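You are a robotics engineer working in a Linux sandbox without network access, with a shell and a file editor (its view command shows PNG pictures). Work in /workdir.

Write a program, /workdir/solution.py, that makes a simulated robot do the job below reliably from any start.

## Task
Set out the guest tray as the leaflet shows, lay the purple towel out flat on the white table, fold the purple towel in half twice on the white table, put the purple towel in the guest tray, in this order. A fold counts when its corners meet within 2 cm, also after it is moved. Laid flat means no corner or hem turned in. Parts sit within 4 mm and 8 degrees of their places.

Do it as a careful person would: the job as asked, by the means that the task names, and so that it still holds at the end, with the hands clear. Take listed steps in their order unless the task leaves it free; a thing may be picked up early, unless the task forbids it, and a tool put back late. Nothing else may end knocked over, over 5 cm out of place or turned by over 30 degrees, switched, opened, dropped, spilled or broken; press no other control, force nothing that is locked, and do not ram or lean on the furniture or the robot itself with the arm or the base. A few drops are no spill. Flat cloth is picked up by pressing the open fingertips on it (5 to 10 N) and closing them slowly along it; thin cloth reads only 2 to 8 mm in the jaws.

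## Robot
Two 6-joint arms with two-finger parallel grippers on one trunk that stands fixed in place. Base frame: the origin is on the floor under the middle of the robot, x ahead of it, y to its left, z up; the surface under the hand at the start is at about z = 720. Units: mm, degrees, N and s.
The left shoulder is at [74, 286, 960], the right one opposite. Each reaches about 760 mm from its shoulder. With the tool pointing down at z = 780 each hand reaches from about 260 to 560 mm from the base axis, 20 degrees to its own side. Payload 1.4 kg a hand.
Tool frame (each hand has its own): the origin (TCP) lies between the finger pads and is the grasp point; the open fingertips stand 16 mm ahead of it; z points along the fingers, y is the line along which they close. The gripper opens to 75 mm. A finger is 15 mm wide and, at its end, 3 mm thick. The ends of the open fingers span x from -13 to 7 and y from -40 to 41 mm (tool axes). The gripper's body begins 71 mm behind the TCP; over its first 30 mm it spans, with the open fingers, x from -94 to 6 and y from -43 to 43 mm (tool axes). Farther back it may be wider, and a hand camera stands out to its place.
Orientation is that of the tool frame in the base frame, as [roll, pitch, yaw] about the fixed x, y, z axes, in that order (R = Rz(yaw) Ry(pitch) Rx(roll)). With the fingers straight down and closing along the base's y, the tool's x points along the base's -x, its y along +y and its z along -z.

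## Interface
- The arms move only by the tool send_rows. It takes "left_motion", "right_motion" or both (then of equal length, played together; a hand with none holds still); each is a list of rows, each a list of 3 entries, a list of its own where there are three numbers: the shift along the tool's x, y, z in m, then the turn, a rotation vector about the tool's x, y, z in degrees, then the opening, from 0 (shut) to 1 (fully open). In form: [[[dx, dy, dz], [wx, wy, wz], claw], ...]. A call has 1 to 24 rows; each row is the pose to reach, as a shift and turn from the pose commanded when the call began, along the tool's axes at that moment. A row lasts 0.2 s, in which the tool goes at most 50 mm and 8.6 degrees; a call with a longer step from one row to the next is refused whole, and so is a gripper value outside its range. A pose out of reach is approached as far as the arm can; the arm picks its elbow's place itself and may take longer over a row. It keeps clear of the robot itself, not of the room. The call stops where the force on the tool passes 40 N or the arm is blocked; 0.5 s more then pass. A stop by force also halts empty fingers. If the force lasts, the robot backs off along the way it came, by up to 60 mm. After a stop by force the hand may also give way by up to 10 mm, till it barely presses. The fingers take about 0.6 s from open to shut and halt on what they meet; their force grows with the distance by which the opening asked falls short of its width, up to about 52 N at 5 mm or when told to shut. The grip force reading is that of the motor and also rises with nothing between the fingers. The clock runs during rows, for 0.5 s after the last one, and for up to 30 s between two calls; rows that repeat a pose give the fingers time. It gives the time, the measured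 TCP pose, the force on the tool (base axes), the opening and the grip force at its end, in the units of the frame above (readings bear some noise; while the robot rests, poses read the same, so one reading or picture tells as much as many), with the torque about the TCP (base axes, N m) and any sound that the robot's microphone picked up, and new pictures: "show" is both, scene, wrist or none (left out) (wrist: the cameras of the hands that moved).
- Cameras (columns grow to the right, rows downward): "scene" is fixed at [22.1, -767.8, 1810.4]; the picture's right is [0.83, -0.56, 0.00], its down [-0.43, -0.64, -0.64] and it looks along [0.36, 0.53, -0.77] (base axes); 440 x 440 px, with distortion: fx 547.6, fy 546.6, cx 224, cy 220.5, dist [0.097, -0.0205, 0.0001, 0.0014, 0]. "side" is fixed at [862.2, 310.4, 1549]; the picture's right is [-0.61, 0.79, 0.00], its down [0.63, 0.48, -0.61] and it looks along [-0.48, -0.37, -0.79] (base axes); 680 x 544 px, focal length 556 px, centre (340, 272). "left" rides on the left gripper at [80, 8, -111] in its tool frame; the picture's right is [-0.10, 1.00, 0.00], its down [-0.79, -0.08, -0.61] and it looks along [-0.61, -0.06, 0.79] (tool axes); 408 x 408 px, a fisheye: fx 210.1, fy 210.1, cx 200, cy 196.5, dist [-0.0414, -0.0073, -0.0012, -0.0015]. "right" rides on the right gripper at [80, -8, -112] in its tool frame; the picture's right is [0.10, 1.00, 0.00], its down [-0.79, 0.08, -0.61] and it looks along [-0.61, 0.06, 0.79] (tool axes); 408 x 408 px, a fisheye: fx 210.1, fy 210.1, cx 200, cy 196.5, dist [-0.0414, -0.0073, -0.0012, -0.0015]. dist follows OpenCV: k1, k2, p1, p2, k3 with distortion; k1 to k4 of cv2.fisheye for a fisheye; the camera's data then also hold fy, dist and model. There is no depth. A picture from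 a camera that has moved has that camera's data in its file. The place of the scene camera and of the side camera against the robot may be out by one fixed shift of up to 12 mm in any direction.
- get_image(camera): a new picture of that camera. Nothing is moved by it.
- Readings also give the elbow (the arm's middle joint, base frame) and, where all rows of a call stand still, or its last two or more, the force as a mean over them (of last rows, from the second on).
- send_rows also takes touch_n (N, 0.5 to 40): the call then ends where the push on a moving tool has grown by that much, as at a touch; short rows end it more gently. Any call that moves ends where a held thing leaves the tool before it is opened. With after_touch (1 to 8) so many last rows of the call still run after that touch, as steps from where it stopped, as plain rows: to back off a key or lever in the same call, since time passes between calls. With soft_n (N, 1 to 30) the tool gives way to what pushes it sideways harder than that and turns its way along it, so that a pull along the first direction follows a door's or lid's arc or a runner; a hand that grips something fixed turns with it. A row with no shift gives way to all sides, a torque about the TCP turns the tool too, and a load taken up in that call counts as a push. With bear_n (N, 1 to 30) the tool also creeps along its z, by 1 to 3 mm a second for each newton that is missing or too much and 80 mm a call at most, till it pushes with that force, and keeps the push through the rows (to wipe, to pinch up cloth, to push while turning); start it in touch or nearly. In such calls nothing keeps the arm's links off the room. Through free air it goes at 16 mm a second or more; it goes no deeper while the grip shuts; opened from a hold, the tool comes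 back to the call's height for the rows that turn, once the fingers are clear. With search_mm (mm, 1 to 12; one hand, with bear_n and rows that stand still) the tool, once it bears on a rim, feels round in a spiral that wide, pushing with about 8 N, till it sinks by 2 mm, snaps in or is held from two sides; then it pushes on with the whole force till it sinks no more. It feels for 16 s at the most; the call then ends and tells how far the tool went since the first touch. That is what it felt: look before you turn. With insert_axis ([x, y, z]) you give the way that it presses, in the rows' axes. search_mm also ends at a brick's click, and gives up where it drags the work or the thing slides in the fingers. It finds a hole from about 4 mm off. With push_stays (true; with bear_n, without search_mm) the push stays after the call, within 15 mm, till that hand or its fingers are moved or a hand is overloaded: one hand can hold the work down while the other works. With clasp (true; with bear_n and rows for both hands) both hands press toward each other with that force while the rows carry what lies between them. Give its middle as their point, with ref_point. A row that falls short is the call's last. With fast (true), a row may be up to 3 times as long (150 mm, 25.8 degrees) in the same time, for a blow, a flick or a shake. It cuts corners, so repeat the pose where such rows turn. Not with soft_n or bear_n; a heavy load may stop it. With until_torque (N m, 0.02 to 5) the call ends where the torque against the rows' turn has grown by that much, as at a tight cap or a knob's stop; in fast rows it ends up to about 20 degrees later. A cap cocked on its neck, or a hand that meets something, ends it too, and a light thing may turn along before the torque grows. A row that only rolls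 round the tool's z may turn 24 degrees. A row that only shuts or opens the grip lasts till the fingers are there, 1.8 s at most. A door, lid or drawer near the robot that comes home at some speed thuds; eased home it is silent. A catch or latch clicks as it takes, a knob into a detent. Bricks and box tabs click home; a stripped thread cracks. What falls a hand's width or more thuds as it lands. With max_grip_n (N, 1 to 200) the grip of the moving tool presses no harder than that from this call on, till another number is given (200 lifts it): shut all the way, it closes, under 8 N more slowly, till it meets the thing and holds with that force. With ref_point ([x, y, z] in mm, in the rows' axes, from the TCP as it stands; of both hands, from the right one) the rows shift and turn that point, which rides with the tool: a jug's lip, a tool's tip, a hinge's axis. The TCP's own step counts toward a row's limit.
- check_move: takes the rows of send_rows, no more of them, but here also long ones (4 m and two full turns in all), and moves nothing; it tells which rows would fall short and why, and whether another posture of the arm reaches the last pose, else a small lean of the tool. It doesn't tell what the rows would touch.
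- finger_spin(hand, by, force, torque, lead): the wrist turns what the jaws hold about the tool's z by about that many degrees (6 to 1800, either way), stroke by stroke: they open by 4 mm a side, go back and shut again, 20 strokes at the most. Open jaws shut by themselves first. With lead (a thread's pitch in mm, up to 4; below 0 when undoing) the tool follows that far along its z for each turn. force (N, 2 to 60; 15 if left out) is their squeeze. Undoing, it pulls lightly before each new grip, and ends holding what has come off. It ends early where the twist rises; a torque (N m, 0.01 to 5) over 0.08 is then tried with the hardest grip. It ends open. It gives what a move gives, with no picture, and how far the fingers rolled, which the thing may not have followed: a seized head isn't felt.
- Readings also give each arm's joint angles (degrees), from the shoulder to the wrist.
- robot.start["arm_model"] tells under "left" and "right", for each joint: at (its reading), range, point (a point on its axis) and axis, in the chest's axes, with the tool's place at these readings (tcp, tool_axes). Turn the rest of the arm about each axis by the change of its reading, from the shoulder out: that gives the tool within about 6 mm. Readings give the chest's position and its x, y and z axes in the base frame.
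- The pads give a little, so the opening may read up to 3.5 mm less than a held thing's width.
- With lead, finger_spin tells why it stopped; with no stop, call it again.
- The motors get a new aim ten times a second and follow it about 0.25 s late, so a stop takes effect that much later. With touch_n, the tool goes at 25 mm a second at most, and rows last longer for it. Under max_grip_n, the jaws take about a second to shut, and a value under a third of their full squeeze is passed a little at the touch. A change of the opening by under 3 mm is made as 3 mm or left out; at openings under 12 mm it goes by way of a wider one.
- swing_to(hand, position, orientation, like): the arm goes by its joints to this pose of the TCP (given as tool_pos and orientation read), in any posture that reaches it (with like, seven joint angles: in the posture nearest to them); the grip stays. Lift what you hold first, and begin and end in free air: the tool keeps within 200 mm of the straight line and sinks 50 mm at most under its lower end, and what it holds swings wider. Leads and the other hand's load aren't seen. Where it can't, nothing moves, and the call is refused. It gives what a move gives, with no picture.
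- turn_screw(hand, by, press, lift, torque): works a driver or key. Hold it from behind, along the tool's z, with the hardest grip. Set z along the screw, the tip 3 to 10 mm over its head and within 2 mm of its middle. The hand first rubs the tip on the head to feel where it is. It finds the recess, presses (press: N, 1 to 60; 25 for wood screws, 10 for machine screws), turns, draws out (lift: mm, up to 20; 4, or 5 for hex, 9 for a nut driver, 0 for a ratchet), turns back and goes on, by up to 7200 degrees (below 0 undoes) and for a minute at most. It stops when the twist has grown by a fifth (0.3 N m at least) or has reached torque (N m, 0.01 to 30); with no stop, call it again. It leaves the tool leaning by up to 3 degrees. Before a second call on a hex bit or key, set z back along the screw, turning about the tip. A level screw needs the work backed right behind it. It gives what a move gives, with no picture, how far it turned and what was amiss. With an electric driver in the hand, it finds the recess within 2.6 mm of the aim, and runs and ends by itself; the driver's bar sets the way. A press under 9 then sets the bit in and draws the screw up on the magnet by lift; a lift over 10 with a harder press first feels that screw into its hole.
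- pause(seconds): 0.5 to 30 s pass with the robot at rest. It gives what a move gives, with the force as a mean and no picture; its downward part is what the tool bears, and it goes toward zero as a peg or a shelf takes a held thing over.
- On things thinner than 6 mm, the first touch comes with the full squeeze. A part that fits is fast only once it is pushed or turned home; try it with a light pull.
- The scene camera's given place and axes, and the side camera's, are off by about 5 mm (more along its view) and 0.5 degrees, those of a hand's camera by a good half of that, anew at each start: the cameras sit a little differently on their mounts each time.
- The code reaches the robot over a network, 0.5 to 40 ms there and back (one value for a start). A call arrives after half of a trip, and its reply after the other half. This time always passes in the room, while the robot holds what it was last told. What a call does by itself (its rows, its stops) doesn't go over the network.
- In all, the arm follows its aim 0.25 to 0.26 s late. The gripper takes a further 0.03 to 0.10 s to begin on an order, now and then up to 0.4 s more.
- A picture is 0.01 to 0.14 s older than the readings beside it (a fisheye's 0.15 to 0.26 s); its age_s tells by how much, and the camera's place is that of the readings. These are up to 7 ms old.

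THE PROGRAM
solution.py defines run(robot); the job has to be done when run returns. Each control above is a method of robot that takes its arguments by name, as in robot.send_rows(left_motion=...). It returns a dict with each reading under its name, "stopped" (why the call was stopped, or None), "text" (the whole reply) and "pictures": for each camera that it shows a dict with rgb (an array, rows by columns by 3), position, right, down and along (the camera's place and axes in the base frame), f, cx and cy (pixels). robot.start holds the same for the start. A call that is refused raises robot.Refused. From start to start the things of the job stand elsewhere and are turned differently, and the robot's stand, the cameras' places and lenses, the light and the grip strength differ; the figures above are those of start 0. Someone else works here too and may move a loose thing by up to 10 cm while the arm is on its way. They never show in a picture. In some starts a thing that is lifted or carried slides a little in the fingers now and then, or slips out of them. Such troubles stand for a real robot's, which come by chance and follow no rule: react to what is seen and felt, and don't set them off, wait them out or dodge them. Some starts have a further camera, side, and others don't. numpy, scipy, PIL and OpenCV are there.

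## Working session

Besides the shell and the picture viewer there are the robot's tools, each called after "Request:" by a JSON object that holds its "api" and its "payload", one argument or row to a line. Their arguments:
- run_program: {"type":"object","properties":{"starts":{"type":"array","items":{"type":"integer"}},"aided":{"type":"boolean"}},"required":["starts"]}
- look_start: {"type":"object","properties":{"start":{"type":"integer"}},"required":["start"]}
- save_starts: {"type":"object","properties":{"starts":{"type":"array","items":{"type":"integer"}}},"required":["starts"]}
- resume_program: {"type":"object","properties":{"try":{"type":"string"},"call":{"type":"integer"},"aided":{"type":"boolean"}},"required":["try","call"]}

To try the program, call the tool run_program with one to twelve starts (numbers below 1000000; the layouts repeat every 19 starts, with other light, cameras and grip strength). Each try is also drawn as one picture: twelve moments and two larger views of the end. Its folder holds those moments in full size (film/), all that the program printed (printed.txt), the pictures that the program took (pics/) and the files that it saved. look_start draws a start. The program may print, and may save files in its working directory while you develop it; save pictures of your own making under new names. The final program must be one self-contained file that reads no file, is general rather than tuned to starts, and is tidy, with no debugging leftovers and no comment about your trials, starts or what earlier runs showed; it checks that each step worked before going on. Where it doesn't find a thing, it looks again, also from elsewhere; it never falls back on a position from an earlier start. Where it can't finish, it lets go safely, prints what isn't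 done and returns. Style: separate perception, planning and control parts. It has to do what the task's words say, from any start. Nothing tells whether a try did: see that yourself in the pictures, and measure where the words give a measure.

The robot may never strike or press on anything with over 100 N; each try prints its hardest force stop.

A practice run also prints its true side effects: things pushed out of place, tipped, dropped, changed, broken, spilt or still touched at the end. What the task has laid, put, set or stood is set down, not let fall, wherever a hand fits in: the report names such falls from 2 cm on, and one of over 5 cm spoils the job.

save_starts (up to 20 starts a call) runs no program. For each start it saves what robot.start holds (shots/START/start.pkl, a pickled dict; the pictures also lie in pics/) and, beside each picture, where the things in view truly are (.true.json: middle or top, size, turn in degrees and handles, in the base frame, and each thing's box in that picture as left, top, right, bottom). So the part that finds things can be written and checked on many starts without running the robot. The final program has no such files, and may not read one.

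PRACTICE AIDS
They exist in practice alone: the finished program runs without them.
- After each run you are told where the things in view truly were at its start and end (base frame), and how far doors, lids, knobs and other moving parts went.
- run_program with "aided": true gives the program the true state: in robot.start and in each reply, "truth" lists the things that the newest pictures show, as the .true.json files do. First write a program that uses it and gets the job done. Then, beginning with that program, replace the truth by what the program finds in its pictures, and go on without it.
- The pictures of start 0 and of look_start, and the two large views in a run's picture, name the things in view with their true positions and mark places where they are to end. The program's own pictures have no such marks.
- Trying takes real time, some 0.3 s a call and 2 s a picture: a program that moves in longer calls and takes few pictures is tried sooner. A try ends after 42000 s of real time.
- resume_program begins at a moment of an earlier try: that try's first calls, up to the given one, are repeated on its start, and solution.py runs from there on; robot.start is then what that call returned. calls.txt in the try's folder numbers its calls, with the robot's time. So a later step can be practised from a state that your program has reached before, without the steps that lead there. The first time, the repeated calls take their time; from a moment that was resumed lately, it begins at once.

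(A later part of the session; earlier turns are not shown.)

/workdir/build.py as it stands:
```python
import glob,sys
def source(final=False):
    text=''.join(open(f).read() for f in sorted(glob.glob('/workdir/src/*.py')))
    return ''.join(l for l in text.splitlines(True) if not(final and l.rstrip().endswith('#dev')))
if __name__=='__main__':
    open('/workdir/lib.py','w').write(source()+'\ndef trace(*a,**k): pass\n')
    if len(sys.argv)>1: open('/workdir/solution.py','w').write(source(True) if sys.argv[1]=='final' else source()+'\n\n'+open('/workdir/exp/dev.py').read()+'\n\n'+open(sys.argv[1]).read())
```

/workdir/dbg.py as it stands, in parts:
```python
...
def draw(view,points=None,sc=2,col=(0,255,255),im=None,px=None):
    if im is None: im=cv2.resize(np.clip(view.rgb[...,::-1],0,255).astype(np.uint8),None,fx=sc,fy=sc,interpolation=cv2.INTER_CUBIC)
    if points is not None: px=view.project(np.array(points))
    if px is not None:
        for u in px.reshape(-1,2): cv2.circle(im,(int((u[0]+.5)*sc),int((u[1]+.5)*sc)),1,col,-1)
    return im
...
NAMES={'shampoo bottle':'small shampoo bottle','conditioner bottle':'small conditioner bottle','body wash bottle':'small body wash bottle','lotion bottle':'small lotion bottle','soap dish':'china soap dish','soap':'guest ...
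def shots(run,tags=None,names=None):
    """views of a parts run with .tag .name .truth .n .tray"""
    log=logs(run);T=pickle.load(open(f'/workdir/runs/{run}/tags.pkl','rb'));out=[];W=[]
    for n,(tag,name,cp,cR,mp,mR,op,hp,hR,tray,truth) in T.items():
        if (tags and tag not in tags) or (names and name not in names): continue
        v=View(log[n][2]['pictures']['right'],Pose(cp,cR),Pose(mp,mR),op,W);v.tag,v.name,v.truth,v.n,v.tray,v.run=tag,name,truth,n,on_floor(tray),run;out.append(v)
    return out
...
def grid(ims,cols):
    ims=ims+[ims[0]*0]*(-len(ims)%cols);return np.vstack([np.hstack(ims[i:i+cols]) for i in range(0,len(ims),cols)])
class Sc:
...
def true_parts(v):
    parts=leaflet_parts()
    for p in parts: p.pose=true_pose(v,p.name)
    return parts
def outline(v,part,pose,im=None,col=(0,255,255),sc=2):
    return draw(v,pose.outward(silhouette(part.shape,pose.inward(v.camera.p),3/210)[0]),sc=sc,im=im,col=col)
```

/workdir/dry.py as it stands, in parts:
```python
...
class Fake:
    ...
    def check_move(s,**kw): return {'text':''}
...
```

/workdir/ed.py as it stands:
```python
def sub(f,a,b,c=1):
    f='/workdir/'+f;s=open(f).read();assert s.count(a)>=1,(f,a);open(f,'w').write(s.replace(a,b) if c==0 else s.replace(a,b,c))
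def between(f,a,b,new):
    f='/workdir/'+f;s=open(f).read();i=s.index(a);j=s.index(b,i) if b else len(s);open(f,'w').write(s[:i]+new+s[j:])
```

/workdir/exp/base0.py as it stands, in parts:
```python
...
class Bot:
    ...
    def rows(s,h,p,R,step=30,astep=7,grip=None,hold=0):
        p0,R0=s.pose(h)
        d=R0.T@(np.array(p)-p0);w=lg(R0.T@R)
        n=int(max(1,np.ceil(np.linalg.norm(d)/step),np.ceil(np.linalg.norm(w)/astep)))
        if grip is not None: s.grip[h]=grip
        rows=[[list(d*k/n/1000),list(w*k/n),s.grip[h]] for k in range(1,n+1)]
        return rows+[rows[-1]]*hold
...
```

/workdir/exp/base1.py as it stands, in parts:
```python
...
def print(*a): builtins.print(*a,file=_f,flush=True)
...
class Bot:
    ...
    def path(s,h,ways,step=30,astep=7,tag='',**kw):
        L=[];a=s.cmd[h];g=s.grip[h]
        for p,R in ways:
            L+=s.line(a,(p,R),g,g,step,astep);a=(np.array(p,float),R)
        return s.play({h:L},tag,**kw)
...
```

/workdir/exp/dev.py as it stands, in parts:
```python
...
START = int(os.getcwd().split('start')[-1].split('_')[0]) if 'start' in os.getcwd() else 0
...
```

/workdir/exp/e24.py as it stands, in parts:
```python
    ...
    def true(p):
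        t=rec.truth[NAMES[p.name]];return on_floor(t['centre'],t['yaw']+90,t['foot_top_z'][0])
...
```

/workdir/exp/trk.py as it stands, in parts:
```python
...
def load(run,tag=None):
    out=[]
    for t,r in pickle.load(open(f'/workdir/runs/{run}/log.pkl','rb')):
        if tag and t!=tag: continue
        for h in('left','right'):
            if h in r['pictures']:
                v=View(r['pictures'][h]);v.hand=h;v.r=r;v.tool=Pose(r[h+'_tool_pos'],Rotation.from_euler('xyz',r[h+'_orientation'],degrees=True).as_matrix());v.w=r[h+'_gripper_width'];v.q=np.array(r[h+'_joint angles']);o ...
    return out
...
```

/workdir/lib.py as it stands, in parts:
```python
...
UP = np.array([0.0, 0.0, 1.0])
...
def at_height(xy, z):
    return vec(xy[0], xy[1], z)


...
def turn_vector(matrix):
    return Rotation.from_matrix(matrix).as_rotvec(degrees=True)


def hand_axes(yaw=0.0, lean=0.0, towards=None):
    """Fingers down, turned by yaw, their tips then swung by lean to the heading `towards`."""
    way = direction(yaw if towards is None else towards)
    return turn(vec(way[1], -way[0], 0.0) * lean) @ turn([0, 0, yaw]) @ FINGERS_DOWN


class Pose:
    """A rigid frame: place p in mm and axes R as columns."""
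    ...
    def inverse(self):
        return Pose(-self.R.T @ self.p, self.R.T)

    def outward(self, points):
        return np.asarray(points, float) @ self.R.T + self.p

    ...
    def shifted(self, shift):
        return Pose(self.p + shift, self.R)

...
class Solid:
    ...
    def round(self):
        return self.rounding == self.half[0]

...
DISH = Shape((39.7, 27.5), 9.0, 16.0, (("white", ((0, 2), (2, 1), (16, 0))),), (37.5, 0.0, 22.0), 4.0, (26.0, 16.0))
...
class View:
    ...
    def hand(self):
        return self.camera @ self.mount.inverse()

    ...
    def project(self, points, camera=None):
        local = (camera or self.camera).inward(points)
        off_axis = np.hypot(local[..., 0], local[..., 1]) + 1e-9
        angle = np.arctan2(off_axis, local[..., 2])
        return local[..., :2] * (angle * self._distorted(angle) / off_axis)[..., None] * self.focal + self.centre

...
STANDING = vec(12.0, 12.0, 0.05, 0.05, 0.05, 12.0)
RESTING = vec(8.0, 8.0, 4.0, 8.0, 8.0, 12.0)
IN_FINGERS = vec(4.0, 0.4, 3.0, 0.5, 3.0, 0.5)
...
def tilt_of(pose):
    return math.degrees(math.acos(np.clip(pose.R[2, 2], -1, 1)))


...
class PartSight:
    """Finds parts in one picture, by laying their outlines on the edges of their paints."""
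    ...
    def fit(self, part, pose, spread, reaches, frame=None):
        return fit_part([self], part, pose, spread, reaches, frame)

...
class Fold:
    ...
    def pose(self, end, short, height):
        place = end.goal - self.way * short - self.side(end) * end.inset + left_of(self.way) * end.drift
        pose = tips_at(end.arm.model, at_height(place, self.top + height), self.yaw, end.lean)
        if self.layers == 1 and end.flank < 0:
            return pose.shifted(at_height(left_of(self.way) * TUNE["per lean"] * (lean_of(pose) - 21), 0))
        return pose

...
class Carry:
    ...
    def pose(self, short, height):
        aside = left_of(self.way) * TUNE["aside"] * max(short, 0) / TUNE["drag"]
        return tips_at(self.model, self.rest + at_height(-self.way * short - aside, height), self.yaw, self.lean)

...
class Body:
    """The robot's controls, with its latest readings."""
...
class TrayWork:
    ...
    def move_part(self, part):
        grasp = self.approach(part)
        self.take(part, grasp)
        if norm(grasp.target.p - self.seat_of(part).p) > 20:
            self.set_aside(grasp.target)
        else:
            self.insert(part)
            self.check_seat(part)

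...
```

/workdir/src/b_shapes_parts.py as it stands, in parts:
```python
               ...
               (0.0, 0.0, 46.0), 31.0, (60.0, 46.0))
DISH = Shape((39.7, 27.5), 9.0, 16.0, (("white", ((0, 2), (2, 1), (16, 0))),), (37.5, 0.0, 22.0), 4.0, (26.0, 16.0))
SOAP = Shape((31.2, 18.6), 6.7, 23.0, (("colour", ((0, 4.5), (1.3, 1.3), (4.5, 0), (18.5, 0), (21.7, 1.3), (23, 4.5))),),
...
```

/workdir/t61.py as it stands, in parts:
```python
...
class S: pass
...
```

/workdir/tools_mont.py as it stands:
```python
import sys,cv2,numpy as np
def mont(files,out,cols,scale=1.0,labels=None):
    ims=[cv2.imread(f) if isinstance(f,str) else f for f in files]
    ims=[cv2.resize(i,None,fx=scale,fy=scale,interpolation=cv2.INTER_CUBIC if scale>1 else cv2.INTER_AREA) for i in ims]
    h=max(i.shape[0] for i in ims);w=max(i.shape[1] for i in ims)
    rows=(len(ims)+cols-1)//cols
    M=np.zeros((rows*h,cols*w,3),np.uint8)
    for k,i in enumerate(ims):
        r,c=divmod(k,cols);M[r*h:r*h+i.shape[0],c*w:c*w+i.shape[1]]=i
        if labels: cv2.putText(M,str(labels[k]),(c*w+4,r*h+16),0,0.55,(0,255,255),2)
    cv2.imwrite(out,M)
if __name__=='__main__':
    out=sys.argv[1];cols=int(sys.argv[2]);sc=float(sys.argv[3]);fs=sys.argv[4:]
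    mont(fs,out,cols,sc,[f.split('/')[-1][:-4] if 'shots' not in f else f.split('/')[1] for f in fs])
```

```bash
cd /workdir && awk '/plan soap dish/{f=1} f{print}' runs/028_start12/out.txt | grep -v "  reach\|locate\|ease\|  seat\|fall short" | cut -c1-150 | head -42; python - <<'EOF'
import json,glob
import numpy as np
m={}
for k in range(19):
    for f in glob.glob(f'/workdir/shots/{k}/pics/*.true.json'):
        for t in json.load(open(f))['things']:
            if 'centre' in t: m.setdefault(t['name'],{})[k]=t['centre']
for n in ('wooden jar lid','guest soap'): print(n,[(k,int(c[0]),int(c[1])) for k,c in m[n].items()])
EOF
```

```text
#130 t=182 w=584 plan soap dish hand -88 0 26.0 to [291,-276,734] 0
#133 t=191 w=609   watch soap dish [-7,-9,0] | err [-1,-1,0] seat [34,-97,-6] tilt 0
#135 t=193 w=615   watch soap dish [11,-37,0] | err [0,-5,0] seat [34,-97,-6] tilt 0
#140 t=200 w=643 shut 3.5 [9,-1,0] | err [0,-5,0] seat [34,-97,-6] tilt 0
#144 t=205 w=664   load 63 98 [-15,-380,250] bias [-9,6,5] | err [0,-7,-3] seat [1,2,30] tilt 0
#146 t=207 w=671   load 57 78 [-12,-381,242] bias [0,0,0] | err [0,-6,-2] seat [0,5,7] tilt 8
#150 t=211 w=698 hover | err [-2,-7,0] seat [2,6,5] tilt 11
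#151 t=213 w=707 down 5.9 [6,0] [-1,-3,12]
#153 t=214 w=714   load 40 68 [-15,-382,233] bias [-8,5,3] | err [0,-8,-2] seat [2,6,5] tilt 8
#158 t=220 w=744 hover | err [1,-8,-3] seat [1,6,5] tilt 10
#159 t=222 w=753 down 3.5 [4,-12] [-1,-4,16]
#161 t=223 w=762   load 42 65 [-31,-383,244] bias [0,0,0] | err [-1,-9,-2] seat [1,5,4] tilt 1
#166 t=229 w=804 hover | err [-1,-11,-6] seat [1,6,5] tilt 8
#167 t=231 w=816 down 3.5 [-16,-31] [0,-2,23]
#169 t=232 w=825   load 27 60 [-31,-383,244] bias [0,0,0] | err [-1,-8,2] seat [1,4,0] tilt 6
#174 t=238 w=856 hover | err [2,-21,0] seat [-2,6,0] tilt 8
#175 t=240 w=863 down 4.4 [-20,80] [-2,-1,13]
#177 t=241 w=868   load 34 56 [-32,-383,263] bias [0,0,0] | err [0,-14,0] seat [-2,6,0] tilt 6
   #178 t=242.5  ['right hand out of reach, approached as far as the arm can:row 3 (row 3: joint 6 at its end (1 is at the shoulder); short by 1.0 ']
#179 t=242 w=874 hover | err [-7,-9,-4] seat [5,1,4] tilt 5
   #180 t=243.4  ['right hand out of reach, approached as far as the arm can:row 2 (row 2: joint 6 at its end (1 is at the shoulder); short by 5.0 ']
#180 t=243 w=879 TROUBLE a move of the right hand ended early (right hand out of reach,approached as far as the arm can)
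#183 t=248 w=894   load 38 54 [45,-387,441] bias [0,0,0] | err [-2,-19,-15] seat [90,-99,-3] tilt 9
#186 t=251 w=908 open 18.6 | err [-1,-18,-1] seat [89,-97,-6] tilt 0
#194 t=264 w=940 plan soap dish hand -90 1 16.0 to [291,-276,734] 0
#196 t=268 w=947   lost soap dish 37 118
#196 t=268 w=947   lost jar 32 146
#196 t=268 w=947   watch soap dish [-42,109,9] | err [0,-1,0] seat [89,-97,-6] tilt 0
#197 t=268 w=949 plan soap dish hand -91 0 16.0 to [291,-276,734] 0
#199 t=270 w=953   watch soap dish [-3,-5,0] | err [0,-1,0] seat [89,-97,-6] tilt 0
#201 t=272 w=959   watch soap dish [8,-41,0] | err [0,-5,0] seat [89,-97,-6] tilt 0
#207 t=280 w=979 shut 3.7 [5,1,2] | err [0,-5,0] seat [89,-97,-6] tilt 0
#211 t=285 w=997   load 66 100 [-3,-376,239] bias [0,0,0] | err [0,-7,-2] seat [4,-8,32] tilt 0
#213 t=287 w=1003   load 60 86 [5,-378,224] bias [0,0,0] | err [0,-6,-1] seat [1,-8,11] tilt 10
#218 t=293 w=1034 hover | err [-1,-7,2] seat [2,-7,5] tilt 17
#219 t=295 w=1043 down 8.2 [-6,7] [-5,-2,38]
#221 t=296 w=1049   load 45 71 [19,-379,194] bias [0,0,0] | err [-3,-3,-1] seat [2,-6,5] tilt 17
   #222 t=297.7 stopped in row 5 (right hand): the force on the tool passed its limit at 40 N (the reading 
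#222 t=298 w=1055 TROUBLE a move of the right hand ended early (stopped in row 5 (right hand): the force on the tool passed its limit at 40 N (the rea
#225 t=302 w=1069   load 94 134 [38,-378,186] bias [0,0,0] | err [0,-1,4] seat [100,-113,2] tilt 17
#228 t=306 w=1082 open 18.6 | err [0,-1,4] seat [100,-114,-6] tilt 0
#236 t=319 w=1116 plan soap dish hand -89 6 26.0 to [291,-276,734] 0
wooden jar lid [(0, 278, -320), (1, 228, -320), (2, 228, -370), (3, 228, -470), (4, 228, -370), (5, 228, -420), (6, 228, -370), (7, 228, -270), (8, 228, -370), (9, 328, -270), (10, 228, -420), (11, 228, -370), (12, 228, -370), (13, 228, -370), (14, 228, -370), (15, 278, -420), (16, 228, -270), (17, 228, -420), (18, 228, -270)]
guest soap [(0, 290, -395), (1, 240, -395), (2, 240, -445), (3, 240, -545), (4, 240, -445), (5, 240, -495), (6, 240, -445), (7, 240, -345), (8, 266, -464), (9, 367, -366), (10, 240, -495), (11, 240, -445), (12, 240, -445), (13, 240, -445), (14, 258, -442), (15, 290, -495), (16, 240, -345), (17, 262, -506), (18, 272, -354)]
```

```bash
cd /workdir && sed -n 70,90p dbg.py | cut -c1-260; cat > t81.py <<'EOF'
from dbg import *
import sys
run=sys.argv[1];ns=list(map(int,sys.argv[3:]));ims=[]
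for v in shots(run):
    if v.n in ns:
        parts=true_parts(v);p=next(q for q in parts if q.name.endswith(sys.argv[2]));ps=PartSight(v,Sc(v),parts)
        s=ps.fit(p,p.pose,RESTING,(8,5,3,2,2));print(v.n,v.tag,s.agreeing,s.in_sight,s.pose.p-p.pose.p,round(tilt_of(s.pose)))
        c=v.project(p.pose.outward([UP*p.shape.height/2]))[0].astype(int);im=outline(v,p,p.pose,sc=4);im=np.pad(im,((400,400),(400,400),(0,0)))
        ims.append(im[c[1]*4+400-230:c[1]*4+400+230,c[0]*4+400-320:c[0]*4+400+320])
cv2.imwrite('tmp/a.png',grid(ims,2))
EOF
python t81.py 028_start12 dish 133 135 144 146
```

```text
    parts=leaflet_parts()
    for p in parts: p.pose=true_pose(v,p.name)
    return parts
def outline(v,part,pose,im=None,col=(0,255,255),sc=2):
    return draw(v,pose.outward(silhouette(part.shape,pose.inward(v.camera.p),3/210)[0]),sc=sc,im=im,col=col)
133 watch 106 112 [-1.3 -1.4 -0.1] 9
135 watch 103 137 [-0.4 -2.9 -1.3] 10
144 see_load 80 99 [ 0.4 -0.6  0.2] 1
146 see_load 73 82 [-2.8 -9.1  0.1] 3
```

View /workdir/tmp/a.png

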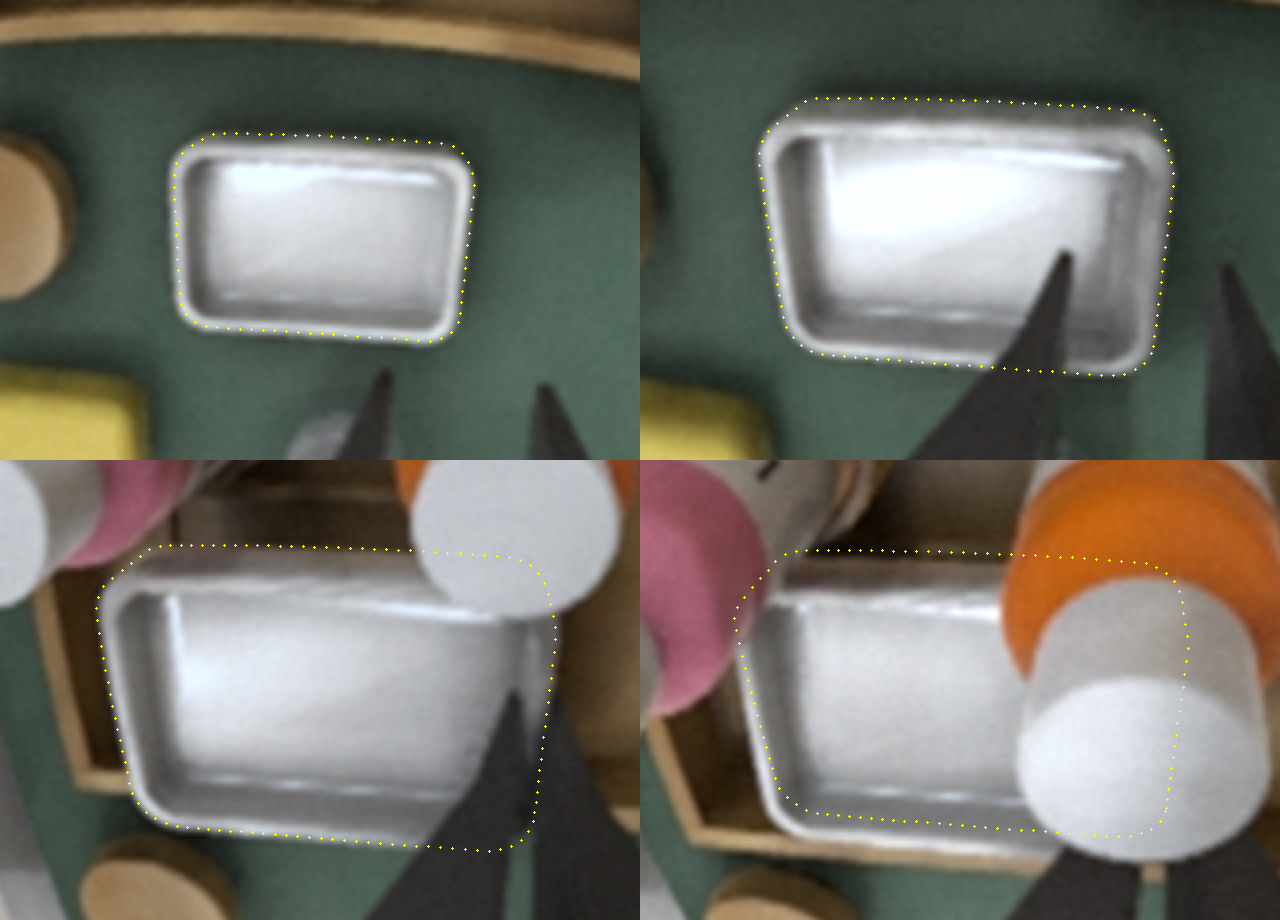

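```bash
cd /workdir && cat src/c_camera.py | sed -n 1,125p
```

```text
# =============================================================================
# Perception: pictures and edges
# =============================================================================

WHITE = 170.0


def sample(image, pixels):
    """Bilinear values of an image at an array of (column, row) pairs."""
    flat = pixels.reshape(-1, 2).astype(np.float32)
    padded = np.zeros((-(-len(flat) // 512) * 512 or 512, 2), np.float32)
    padded[:len(flat)] = flat
    values = cv2.remap(image, padded.reshape(-1, 512, 2), None, cv2.INTER_LINEAR, borderMode=cv2.BORDER_REPLICATE)
    return values.reshape((-1,) + image.shape[2:])[:len(flat)].reshape(pixels.shape[:-1] + image.shape[2:])


def camera_pose(picture):
    left, _, right = np.linalg.svd(np.array([picture["right"], picture["down"], picture["along"]], float).T)
    return Pose(picture["position"], left @ right)


class View:
    """A picture of a hand's fisheye camera, white-balanced on the table, with where it was taken from."""

    def __init__(self, picture, camera, mount, opening, whites):
        self.focal = vec(picture["f"], picture.get("fy", picture["f"]))
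        self.centre = vec(picture["cx"], picture["cy"])
        self.bend = np.array(picture["dist"], float)
        self.camera, self.mount, self.opening = camera, mount, opening
        raw = np.asarray(picture["rgb"], np.float32)
        self.hidden = self._behind_gripper(raw.shape[:2])
        self.rgb = raw * (WHITE / self._table_colour(raw, whites))
        self.grey = self.rgb.mean(axis=2)
        hsv = cv2.cvtColor(cv2.GaussianBlur(self.rgb, (0, 0), 0.8), cv2.COLOR_RGB2HSV)
        self.hue, self.saturation, self.value = cv2.split(hsv)

    @property
    def hand(self):
        return self.camera @ self.mount.inverse()

    def _distorted(self, angle):
        square = np.minimum(angle * angle, 2.0)
        return 1 + square * np.polyval(self.bend[::-1], square)

    def project(self, points, camera=None):
        local = (camera or self.camera).inward(points)
        off_axis = np.hypot(local[..., 0], local[..., 1]) + 1e-9
        angle = np.arctan2(off_axis, local[..., 2])
        return local[..., :2] * (angle * self._distorted(angle) / off_axis)[..., None] * self.focal + self.centre

    def sight(self, pixels):
        """World directions in which these pixels look."""
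        flat = (np.asarray(pixels, float) - self.centre) / self.focal
        radius = np.linalg.norm(flat, axis=-1) + 1e-9
        angle = radius
        for _ in range(8):
            angle = radius / self._distorted(angle)
        local = np.concatenate([flat * (np.sin(angle) / radius)[..., None], np.cos(angle)[..., None]], axis=-1)
        return local @ self.camera.R.T

    def on_plane(self, pixels, z):
        way = self.sight(pixels)
        return self.camera.p + way * ((z - self.camera.p[2]) / np.minimum(way[..., 2], -1e-3))[..., None]

    def shows(self, pixels):
        return sample(self.hidden, pixels) < 0.1

    def coloured(self, hue, width, saturation, value=30.0):
        near = np.abs(wrap(self.hue - hue)) < width
        return (near & (self.saturation > saturation) & (self.value > value)).astype(np.float32)

    def pale(self, value=95.0):
        return ((self.saturation < 0.2) & (self.value > value)).astype(np.float32)

    def unknown(self):
        """Pixels that show the robot itself, or nothing."""
        dark = ((self.value < 70) & (self.saturation < 0.22)).astype(np.uint8)
        return np.maximum(self.hidden, cv2.morphologyEx(dark, cv2.MORPH_OPEN, np.ones((5, 5))))

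    def _behind_gripper(self, shape):
        rows, columns = np.indices(shape)
        mask = (np.hypot(columns - self.centre[0], rows - self.centre[1]) > 0.99 * self.focal[0]).astype(np.uint8)
        mask[int(self.project(vec(5.0, 0.0, -52.0), self.mount)[1]):] = 1
        for side in (1, -1):
            inner, outer, end = finger_outline(self.opening, side, FINGER_Z)
            corners = self.project(np.vstack([end, outer, inner[::-1]]), self.mount)
            cv2.fillPoly(mask, [np.round(corners).astype(np.int32)], 1)
        return cv2.dilate(mask, np.ones((5, 5)), borderValue=1).astype(np.float32)

    def _table_colour(self, raw, whites):
        """As bright as in this picture, and of the hue that it has had in most; `whites` gathers them."""
        rows, columns = np.indices(raw.shape[:2])[:, ::4, ::4]
        colours = raw[::4, ::4]
        top, low = colours.max(axis=2), colours.min(axis=2)
        downward = self.sight(np.stack([columns, rows], axis=-1))[..., 2] < -0.5
        table = downward & (self.hidden[::4, ::4] == 0) & (top > 95) & (top - low < 0.25 * top)
        if table.sum() > 50:
            whites.append(np.median(colours[table], axis=0))
        if not whites:
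            return np.full(3, WHITE, np.float32)
        return (np.median([white / white.mean() for white in whites], axis=0) * whites[-1].mean()).astype(np.float32)


class Fit:
    """Fitted parameters, their information matrix, and how many of the edge points in sight agree."""

    def __init__(self, values, information, agreeing, in_sight):
        self.values, self.information = values, information
        self.agreeing, self.in_sight = int(agreeing), int(in_sight)
        self.share = agreeing / max(in_sight, 1)


def outward_normals(pixels, ahead):
    along = ahead - pixels
    along /= np.linalg.norm(along, axis=1)[:, None] + 1e-9
    return np.c_[along[:, 1], -along[:, 0]]


def fit_edges(edges_at, spread, reaches, start=None):
    """Moves a model till its outline lies on edges in the picture.

    edges_at(values) gives (trace, normals, in_sight, rate): trace(values) are the outline's pixels, and
    rate(spots) tells how much each spot along each normal looks like that edge. The values are expected
```

```bash
cd /workdir && cat src/c_camera.py | sed -n 125,152p; cat > t82.py <<'EOF'
from dbg import *
import lib,os
fn='tmp/dish_views.pkl'
if not os.path.exists(fn):
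    V=[]
    for d in sorted(glob.glob('runs/02[78]_start*')):
        vs=[v for v in shots(d[5:],('watch','see_load','check_seat'),('soap dish',)) if v.truth[NAMES['soap dish']]['tilt']<=2][:8]
        V+=vs
    pickle.dump(V,open(fn,'wb'))
V=pickle.load(open(fn,'rb'));print(len(V))
M={'old':(("white", ((0, 2), (2, 1), (16, 0))),),
   'rim+foot':(("white", ((14.5, 0), (16, 0))),("white", ((0, 2), (2, 1), (14.5, 0)))),
   'rim+foot2':(("white", ((15.9, 0), (16, 0))),("white", ((0, 2), (2, 1), (15.9, 0)))),
   'rim':(("white", ((14.5, 0), (16, 0))),),}
rng=np.random.default_rng(0);S=[]
for v in V:
    parts=true_parts(v);S.append((v,parts,PartSight(v,Sc(v),parts),parts[4].pose,rng.normal(size=2)*2))
for name,pieces in M.items():
    shape=replace(DISH,pieces=pieces);E={}
    for v,parts,ps,true,j in S:
        p=parts[4];p.shape=shape;st=true.shifted(at_height(j,0))
        s={'watch':lambda:ps.fit(p,st,STANDING,(8,5,3,2,2)),'see_load':lambda:ps.fit(p,true.shifted(v.hand.R[:,0]*j[0]),IN_FINGERS,(7,5,3,2,2),v.hand),'check_seat':lambda:ps.fit(p,st,RESTING,(8,5,3,2,2))}[v.tag]()
        E.setdefault(v.tag,[]).append(np.r_[s.pose.outward(UP*8)-true.outward(UP*8),tilt_of(s.pose),100*s.agreeing/max(s.in_sight,1)])
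    for t,e in E.items(): e=np.array(e);print(name.ljust(10),t.ljust(10),len(e),'mean',e.mean(0),'sd',e.std(0),'max',np.abs(e).max(0)[:4],'minshare',e[:,4].min().round())
EOF
python t82.py
```

```text
    rate(spots) tells how much each spot along each normal looks like that edge. The values are expected
    within `spread` of zero; `reaches` are the search lengths in pixels, round by round.
    """
    values = np.zeros(len(spread)) if start is None else np.array(start, float)
    prior = np.diag(1.0 / np.asarray(spread, float) ** 2)
    for reach in reaches:
        trace, normals, in_sight, rate = edges_at(values)
        pixels = trace(values)
        offsets = np.linspace(-reach, reach, 2 * min(int(4 * reach), 20) + 1)
        rating = rate(pixels[:, None] + normals[:, None] * offsets[None, :, None])
        if reach > 3:
            rating = rating * np.exp(-0.35 * (offsets / reach) ** 2)
        best = rating.argmax(axis=1)
        found = in_sight & (rating.max(axis=1) > 0) & (best > 0) & (best < len(offsets) - 1)
        slopes = np.stack([np.sum((trace(values + 0.1 * axis) - pixels) * normals, axis=1) / 0.1
                           for axis in np.eye(len(values))], axis=1)[found]
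        misses = offsets[best][found]
        step = np.zeros(len(values))
        for scale in (reach, reach / 2, reach / 4, reach / 4):
            weights = 1 / (1 + ((misses - slopes @ step) / scale) ** 2) ** 2
            information = slopes.T @ (slopes * weights[:, None])
            step = np.linalg.solve(information + prior, slopes.T @ (weights * misses) - prior @ values)
        values = values + step
    return Fit(values, information, np.sum(np.abs(misses - slopes @ step) < 0.8), in_sight.sum())


def finger_outline(opening, side, heights):
    """Inner edge, outer edge and end of one finger as its own camera sees it, in the tool frame."""
137
old        watch      56 mean [-0.3 -0.8 -0.   0.  83. ] sd [ 0.6  1.2  0.   0.  12.5] max [2.2 5.  0.  0. ] minshare 57.0
old        see_load   56 mean [ 0.  -1.6 -0.5  1.2 76.9] sd [ 0.1  2.1  1.1  2.  11.3] max [0.3 7.3 3.9 9.7] minshare 45.0
old        check_seat 25 mean [ 0.3 -2.2 -0.7  4.9 92.7] sd [0.6 1.3 1.2 3.8 5.8] max [ 1.1  4.4  2.9 10.5] minshare 77.0
rim+foot   watch      56 mean [-0.3 -0.6 -0.   0.  80.8] sd [0.6 0.6 0.  0.  8.8] max [2.2 2.2 0.  0. ] minshare 37.0
rim+foot   see_load   56 mean [ 0.  -1.3 -0.4  1.3 75.4] sd [0.1 0.8 1.  0.8 6.8] max [0.4 3.1 2.6 5. ] minshare 53.0
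rim+foot   check_seat 25 mean [ 0.2 -1.2 -0.3  1.4 86.4] sd [ 0.5  0.6  0.9  0.7 10. ] max [1.1 2.9 2.1 2.8] minshare 68.0
rim+foot2  watch      56 mean [-0.3 -0.5 -0.   0.  83.3] sd [0.6 0.5 0.  0.  8.2] max [2.1 2.  0.  0. ] minshare 62.0
rim+foot2  see_load   56 mean [ 0.  -1.1 -0.4  0.6 77.6] sd [0.1 0.7 0.9 0.5 6.4] max [0.3 2.7 2.4 2.5] minshare 60.0
rim+foot2  check_seat 25 mean [ 0.2 -1.  -0.3  0.9 87.9] sd [0.5 0.7 0.9 0.5 9.6] max [1.2 3.2 2.  2.1] minshare 70.0
rim        watch      56 mean [-0.3 -0.7 -0.   0.  88.8] sd [ 0.6  0.7  0.   0.  11.6] max [2.2 3.3 0.  0. ] minshare 41.0
rim        see_load   56 mean [-0.  -1.3 -0.5  1.5 88.8] sd [0.1 1.1 1.  1.2 6.3] max [0.3 3.1 2.6 6. ] minshare 70.0
rim        check_seat 25 mean [ 0.3 -1.2 -0.3  1.4 96.7] sd [0.5 0.5 1.  0.7 2.9] max [1.1 2.5 2.1 3.1] minshare 91.0
```

```bash
cd /workdir && python - <<'EOF'
from ed import *
sub('src/b_shapes_parts.py','''(("white", ((0, 2), (2, 1), (16, 0))),), (37.5, 0.0, 22.0), 4.0, (26.0, 16.0))''','''(("white", ((15.9, 0), (16, 0))), ("white", ((0, 2), (2, 1), (15.9, 0)))),
             (37.5, 0.0, 22.0), 4.0, (26.0, 16.0))''')
EOF
python build.py; awk '/plan soap dish/{f=1} /plan soap h/{exit} f{print}' runs/028_start2/out.txt | grep -v "  reach\|locate\|ease\|fall short\|seat [a-z]* bottle" | cut -c1-130 | head -42; grep -h "jar" runs/028_start17/out.txt | cut -c1-140 | tail -22
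```

```text
#112 t=176 w=564 plan soap dish hand -88 0 16.0 to [291,-276,734] 0
#115 t=185 w=585   lost jar 16 62
#115 t=185 w=585   watch soap dish [5,-4,0] | err [1,0,0] seat [34,-97,-6] tilt 0
#117 t=187 w=590   watch soap dish [-12,-1,0] | err [-1,-1,0] seat [34,-97,-6] tilt 0
#121 t=194 w=611 shut 3.5 [2,-4,5] | err [0,-1,0] seat [33,-97,-6] tilt 0
#125 t=198 w=633   load 83 98 [0,-375,212] bias [-5,6,1] | err [0,-1,-1] seat [2,0,31] tilt 1
#127 t=200 w=641   load 63 89 [1,-375,214] bias [-2,9,2] | err [1,-1,-1] seat [0,-1,10] tilt 1
#132 t=206 w=667 hover | err [2,-2,2] seat [-1,0,8] tilt 0
#133 t=208 w=673 down 0.0 [-16,-2] [0,0,5]
#135 t=211 w=684 open 18.8 | err [2,0,-3] seat [-4,1,0] tilt 4
#137 t=212 w=689 check 1 76 98 | err [2,0,-3] seat [-4,1,0] tilt 4
#137 t=212 w=689   seat soap dish [-33,-27,14] 11.3 -1
#139 t=217 w=702 check 2 167 203 | err [2,0,-3] seat [-4,1,0] tilt 4
#139 t=217 w=702   seat soap dish [-33,-2,21] 4.2 0
#139 t=217 w=702 TROUBLE the soap dish doesn't sit in its place
#145 t=227 w=727   seat body wash bottle [-5,7,0] 0.0 -1
#146 t=227 w=730 plan soap dish hand -90 9 26.0 to [291,-276,734] 0
#148 t=232 w=739   watch soap dish [4,-10,13] | err [0,-1,0] seat [-4,1,0] tilt 4
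#150 t=233 w=745   watch soap dish [6,-25,-22] | err [1,-4,-3] seat [-4,1,0] tilt 4
   #153 t=238.7 stopped in row 1 (right hand): the force on the tool changed by as much as was asked; the  
#156 t=243 w=776 shut 3.5 [16,-2,-27] | err [1,-4,-3] seat [-4,1,1] tilt 3
#160 t=248 w=795   load 64 88 [1,375,246] bias [5,7,-9] | err [1,-3,-1] seat [-1,5,28] tilt 10
#162 t=250 w=802   load 54 76 [0,376,248] bias [2,-6,-3] | err [1,-3,-2] seat [-2,3,6] tilt 9
#165 t=253 w=817 hover | err [-1,-2,-1] seat [0,2,5] tilt 9
#166 t=255 w=822 down 0.4 [-10,-15] [-2,-2,14]
#168 t=258 w=832 open 17.6 | err [1,-3,-2] seat [-1,1,0] tilt 4
#170 t=259 w=837 check 1 87 94 | err [1,-3,-2] seat [-1,1,0] tilt 4
#170 t=259 w=837   seat soap dish [-5,-26,-4] 6.7 2
#172 t=264 w=847 check 2 163 198 | err [1,-3,-2] seat [-1,1,0] tilt 4
#172 t=264 w=847   seat soap dish [-6,2,17] 3.3 0
#312 t=501 w=1548   locate jar standing 12 None
#312 t=501 w=1552   locate jar toppled 12 None
#314 t=508 w=1572   locate jar as_before 12 None
#314 t=508 w=1572   locate jar standing 12 None
#314 t=508 w=1576   locate jar toppled 12 None
#316 t=517 w=1596   locate jar as_before 12 None
#316 t=517 w=1596   locate jar standing 12 None
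#316 t=517 w=1600   locate jar toppled 12 None
#318 t=525 w=1619   locate jar as_before 12 None
#318 t=525 w=1620   locate jar standing 12 None
#318 t=525 w=1623   locate jar toppled 12 None
#320 t=532 w=1639   locate jar as_before 12 None
#320 t=532 w=1639   locate jar standing 12 None
#320 t=532 w=1643   locate jar toppled 12 None
#322 t=538 w=1657   locate jar as_before 12 None
#322 t=538 w=1658   locate jar standing 12 None
#322 t=538 w=1661   locate jar toppled 23 [431,-310,723]
#322 t=538 w=1661   seat jar [16,47,-160] 34.3 31
#323 t=538 w=1671 plan jar hand -119 10 62.0 to [419,-326,734] 0
#325 t=547 w=1682   lost jar 13 86
#325 t=547 w=1682 TROUBLE the jar isn't where it was
CRASH line 2272, in run line 2294, in experiment line 1752, in set_out <run_path>.Trouble: these aren't seen in their places: jar 
```

```bash
cd /workdir && awk '/plan lotion/{f=1} f{print}' runs/028_start11/out.txt | grep -v "  reach\|locate [^l]\|fall short\|  seat" | cut -c1-150 | head -24; grep -h -B7 "TROUBLE.*slipped" runs/028_start{6,7,17}/out.txt | cut -c1-120; python - <<'EOF'
from dbg import *
vs=shots('028_start11',('survey',))[-4:-2]
print(vs[0].truth[NAMES['lotion bottle']])
cv2.imwrite('tmp/a.png',grid([draw(v,sc=1.6) for v in vs],2))
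EOF
```

```text
#98 t=138 w=484 plan lotion bottle hand -5 0 60.0 to [259,-224,734] 0
#100 t=143 w=493   watch lotion bottle [2,0,0] | err [1,0,1] seat [156,-142,-6] tilt 0
#102 t=144 w=497   watch lotion bottle [-4,1,0] | err [0,0,1] seat [156,-142,-6] tilt 0
#103 t=146 w=500   ease [10,0,-9,2,-2,3]
#104 t=147 w=504   ease [-7,5,-6,2,2,1]
#108 t=155 w=522 shut 29.3 [-31,0,-17] | err [0,0,0] seat [156,-142,-6] tilt 0
   #111 t=161.4 stopped in row 21 (right hand): the held thing left the tool; the commanded pose is now th 
#111 t=161 w=543 TROUBLE the lotion bottle has slipped out of the fingers
#117 t=172 w=567   locate lotion bottle as_before 12 None
#117 t=172 w=567   locate lotion bottle standing 12 None
#117 t=172 w=568   locate lotion bottle toppled 46 [271,-218,750]
#117 t=172 w=568   locate lid as_before 48 [227,-370,728]
#117 t=172 w=570 TROUBLE the fingers have no room at the lotion bottle
#123 t=186 w=598   locate lotion bottle as_before 45 [270,-218,751]
#123 t=186 w=598   locate lid as_before 50 [227,-370,728]
#123 t=186 w=600 TROUBLE the fingers have no room at the lotion bottle
#129 t=198 w=624   locate lotion bottle as_before 44 [271,-219,753]
#129 t=198 w=624   locate lid as_before 44 [227,-370,728]
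#129 t=198 w=626 TROUBLE the fingers have no room at the lotion bottle
#135 t=211 w=653   locate lotion bottle as_before 42 [270,-218,752]
#135 t=211 w=653   locate lid as_before 45 [227,-370,728]
#135 t=211 w=655 TROUBLE the fingers have no room at the lotion bottle
CRASH line 2272, in run line 2294, in experiment line 1752, in set_out soap dish, soap, jar, lid 
#79 t=110 w=363   watch body wash bottle [0,-25,0] | err [0,-2,0] seat [157,-212,-6] tilt 0
#81 t=112 w=368   lost jar 27 162
#81 t=112 w=368   watch body wash bottle [7,1,0] | err [0,-2,0] seat [157,-212,-6] tilt 0
#82 t=113 w=373   ease [-6,-8,13,1,0,-2]
#83 t=115 w=376   ease [23,-5,-10,-1,-4,-3]
#87 t=122 w=395 shut 29.3 [6,0,29] | err [2,-2,-1] seat [155,-212,-6] tilt 0
   #90 t=127.7 stopped in row 5 (right hand): the held thing left the tool; the commanded pose is now the 
#90 t=128 w=409 TROUBLE the body wash bottle has slipped out of the fingers
--
#217 t=310 w=1062 plan lid hand -88 0 62.0 to [419,-176,784] 0
#219 t=313 w=1067   watch lid [7,-1,0] | err [1,0,0] seat [-179,-166,-56] tilt 0
#221 t=315 w=1071   watch lid [-6,3,0] | err [0,1,0] seat [-179,-166,-56] tilt 0
#222 t=317 w=1075   ease [9,1,3,4,-2,-2]
#223 t=318 w=1077   ease [5,3,0,-2,0,-1]
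#226 t=322 w=1085 shut 48.0 [-11,21,8] | err [-3,1,0] seat [-176,-166,-56] tilt 0
   #229 t=326.7 stopped in row 9 (right hand): the held thing left the tool; the commanded pose is now the 
#229 t=327 w=1097 TROUBLE the lid has slipped out of the fingers
--
#46 t=72 w=239   lost jar 27 101
#46 t=72 w=239   watch conditioner bottle [-4,-2,0] | err [0,0,1] seat [93,-142,-6] tilt 0
#48 t=73 w=245   watch conditioner bottle [5,0,0] | err [0,0,1] seat [93,-142,-6] tilt 0
#49 t=75 w=250   ease [12,0,-8,2,-5,0]
#50 t=76 w=254   ease [-26,10,-19,0,7,2]
#52 t=82 w=272 shut 29.3 [-2,11,11] | err [1,-1,0] seat [92,-140,-6] tilt 1
   #55 t=86.6 stopped in row 4 (right hand): the held thing left the tool; the commanded pose is now the 
#55 t=87 w=288 TROUBLE the conditioner bottle has slipped out of the fingers
{'name': 'small lotion bottle', 'centre': [233.0, -228.0, 768.0], 'size': [31.0, 31.0, 85.0], 'yaw': -57.0, 'tilt': 70, 'foot_top_z': [733.0, 803.0]}
```

View /workdir/tmp/a.png

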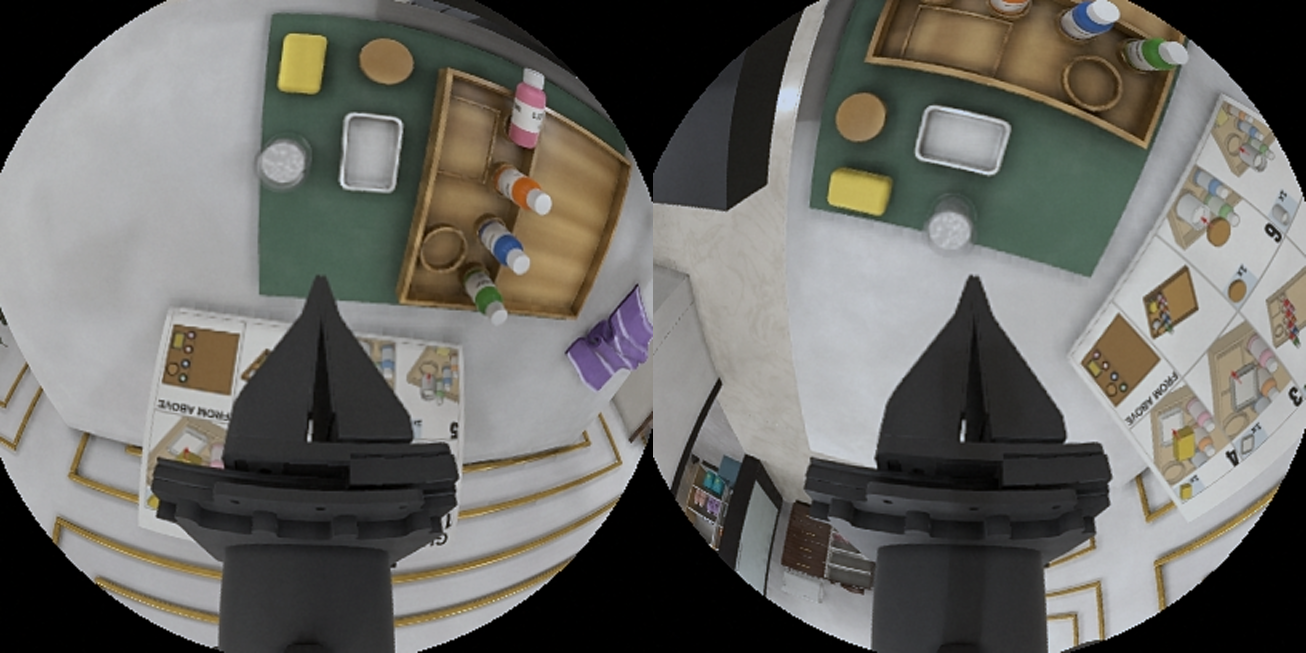

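```bash
cd /workdir && cat > exp/e25.py <<'EOF'
import re
def experiment(robot):
    body=Body(robot);R=body.right;p0=R.aim.pose;out=[]
    y={0:-160,1:-270,2:-370,3:-470,4:-560,5:-60}[START]
    for z in (750,800,860):
        for yaw in (-120,-90,-60,-30,0,30,60,90):
            for lean in (-40,-20,0,20):
                A=hand_axes(yaw,lean);mid=Pose((380,y,880),hand_axes(yaw/2));rows=[]
                for P in (mid,Pose((380,y,z),A),Pose((80,y,z),A)):
                    s=p0.inverse()@P;rows.append([(s.p/1000).tolist(),turn_vector(s.R).tolist(),0.8])
                t=robot.check_move(right_motion=rows).get('right hand would fall short','')
                out.append((y,z,yaw,lean,t))
    pickle.dump(out,open('scan.pkl','wb'))
EOF
python build.py exp/e25.py; grep -l "left the tool" runs/0{14,15,16,17,18,19,20,21,22,23,24,25}_start*/out.txt | wc -l; grep -h -B1 -A1 "left the tool" runs/0{21,22,23,24,25}_start*/out.txt | cut -c1-110 | head -30
```

```text
20
#114 t=171 w=1220 pressed [409,282,728] [0,0,7] |
   #115 t=174.1 stopped in row 6 (left hand): the held thing left the tool; the commanded pose is now the  
#116 t=175 w=1269 pinched [408,279,729] [0,-1,12] 16.2 |
--
#134 t=194 w=1503 pressed [404,264,729] [-1,1,8] |
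   #135 t=196.9 stopped in row 5 (left hand): the held thing left the tool; the commanded pose is now the  
#136 t=198 w=1570 pinched [402,264,729] [0,0,11] 15.5 |
--
#161 t=223 w=1766 pressed [404,306,729] [0,1,9] |
   #162 t=226.1 stopped in row 6 (left hand): the held thing left the tool; the commanded pose is now the  
#163 t=227 w=1859 pinched [403,305,730] [0,0,12] 16.0 |
--
#128 t=185 w=1432 pressed [376,228,730] [-3,0,12] |
   #130 t=189.7 stopped in row 6 (left hand): the held thing left the tool; the commanded pose is now the  
#131 t=191 w=1535 pinched [391,229,732] [2,0,10] 15.4 |
--
#133 t=195 w=1338 pressed [415,158,728] [0,0,9] |
   #134 t=198.3 stopped in row 6 (left hand): the held thing left the tool; the commanded pose is now the  
#135 t=200 w=1438 pinched [415,159,728] [1,0,11] 13.7 |
--
#169 t=241 w=2429 pressed [405,231,728] [1,0,11] |
   #170 t=243.6 stopped in row 3 (left hand): the held thing left the tool; the commanded pose is now the  
#171 t=246 w=2497 pinched [404,231,728] [1,0,14] 17.3 |
--
#136 t=196 w=1529 pressed [445,108,730] [-1,1,15] |
   #138 t=199.9 stopped in row 6 (left hand): the held thing left the tool; the commanded pose is now the  
#139 t=201 w=1624 pinched [446,105,732] [0,0,16] 17.3 |
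--
#176 t=248 w=2358 pressed [442,199,727] [1,2,9] |
   #177 t=250.8 stopped in row 5 (left hand): the held thing left the tool; the commanded pose is now the  
```

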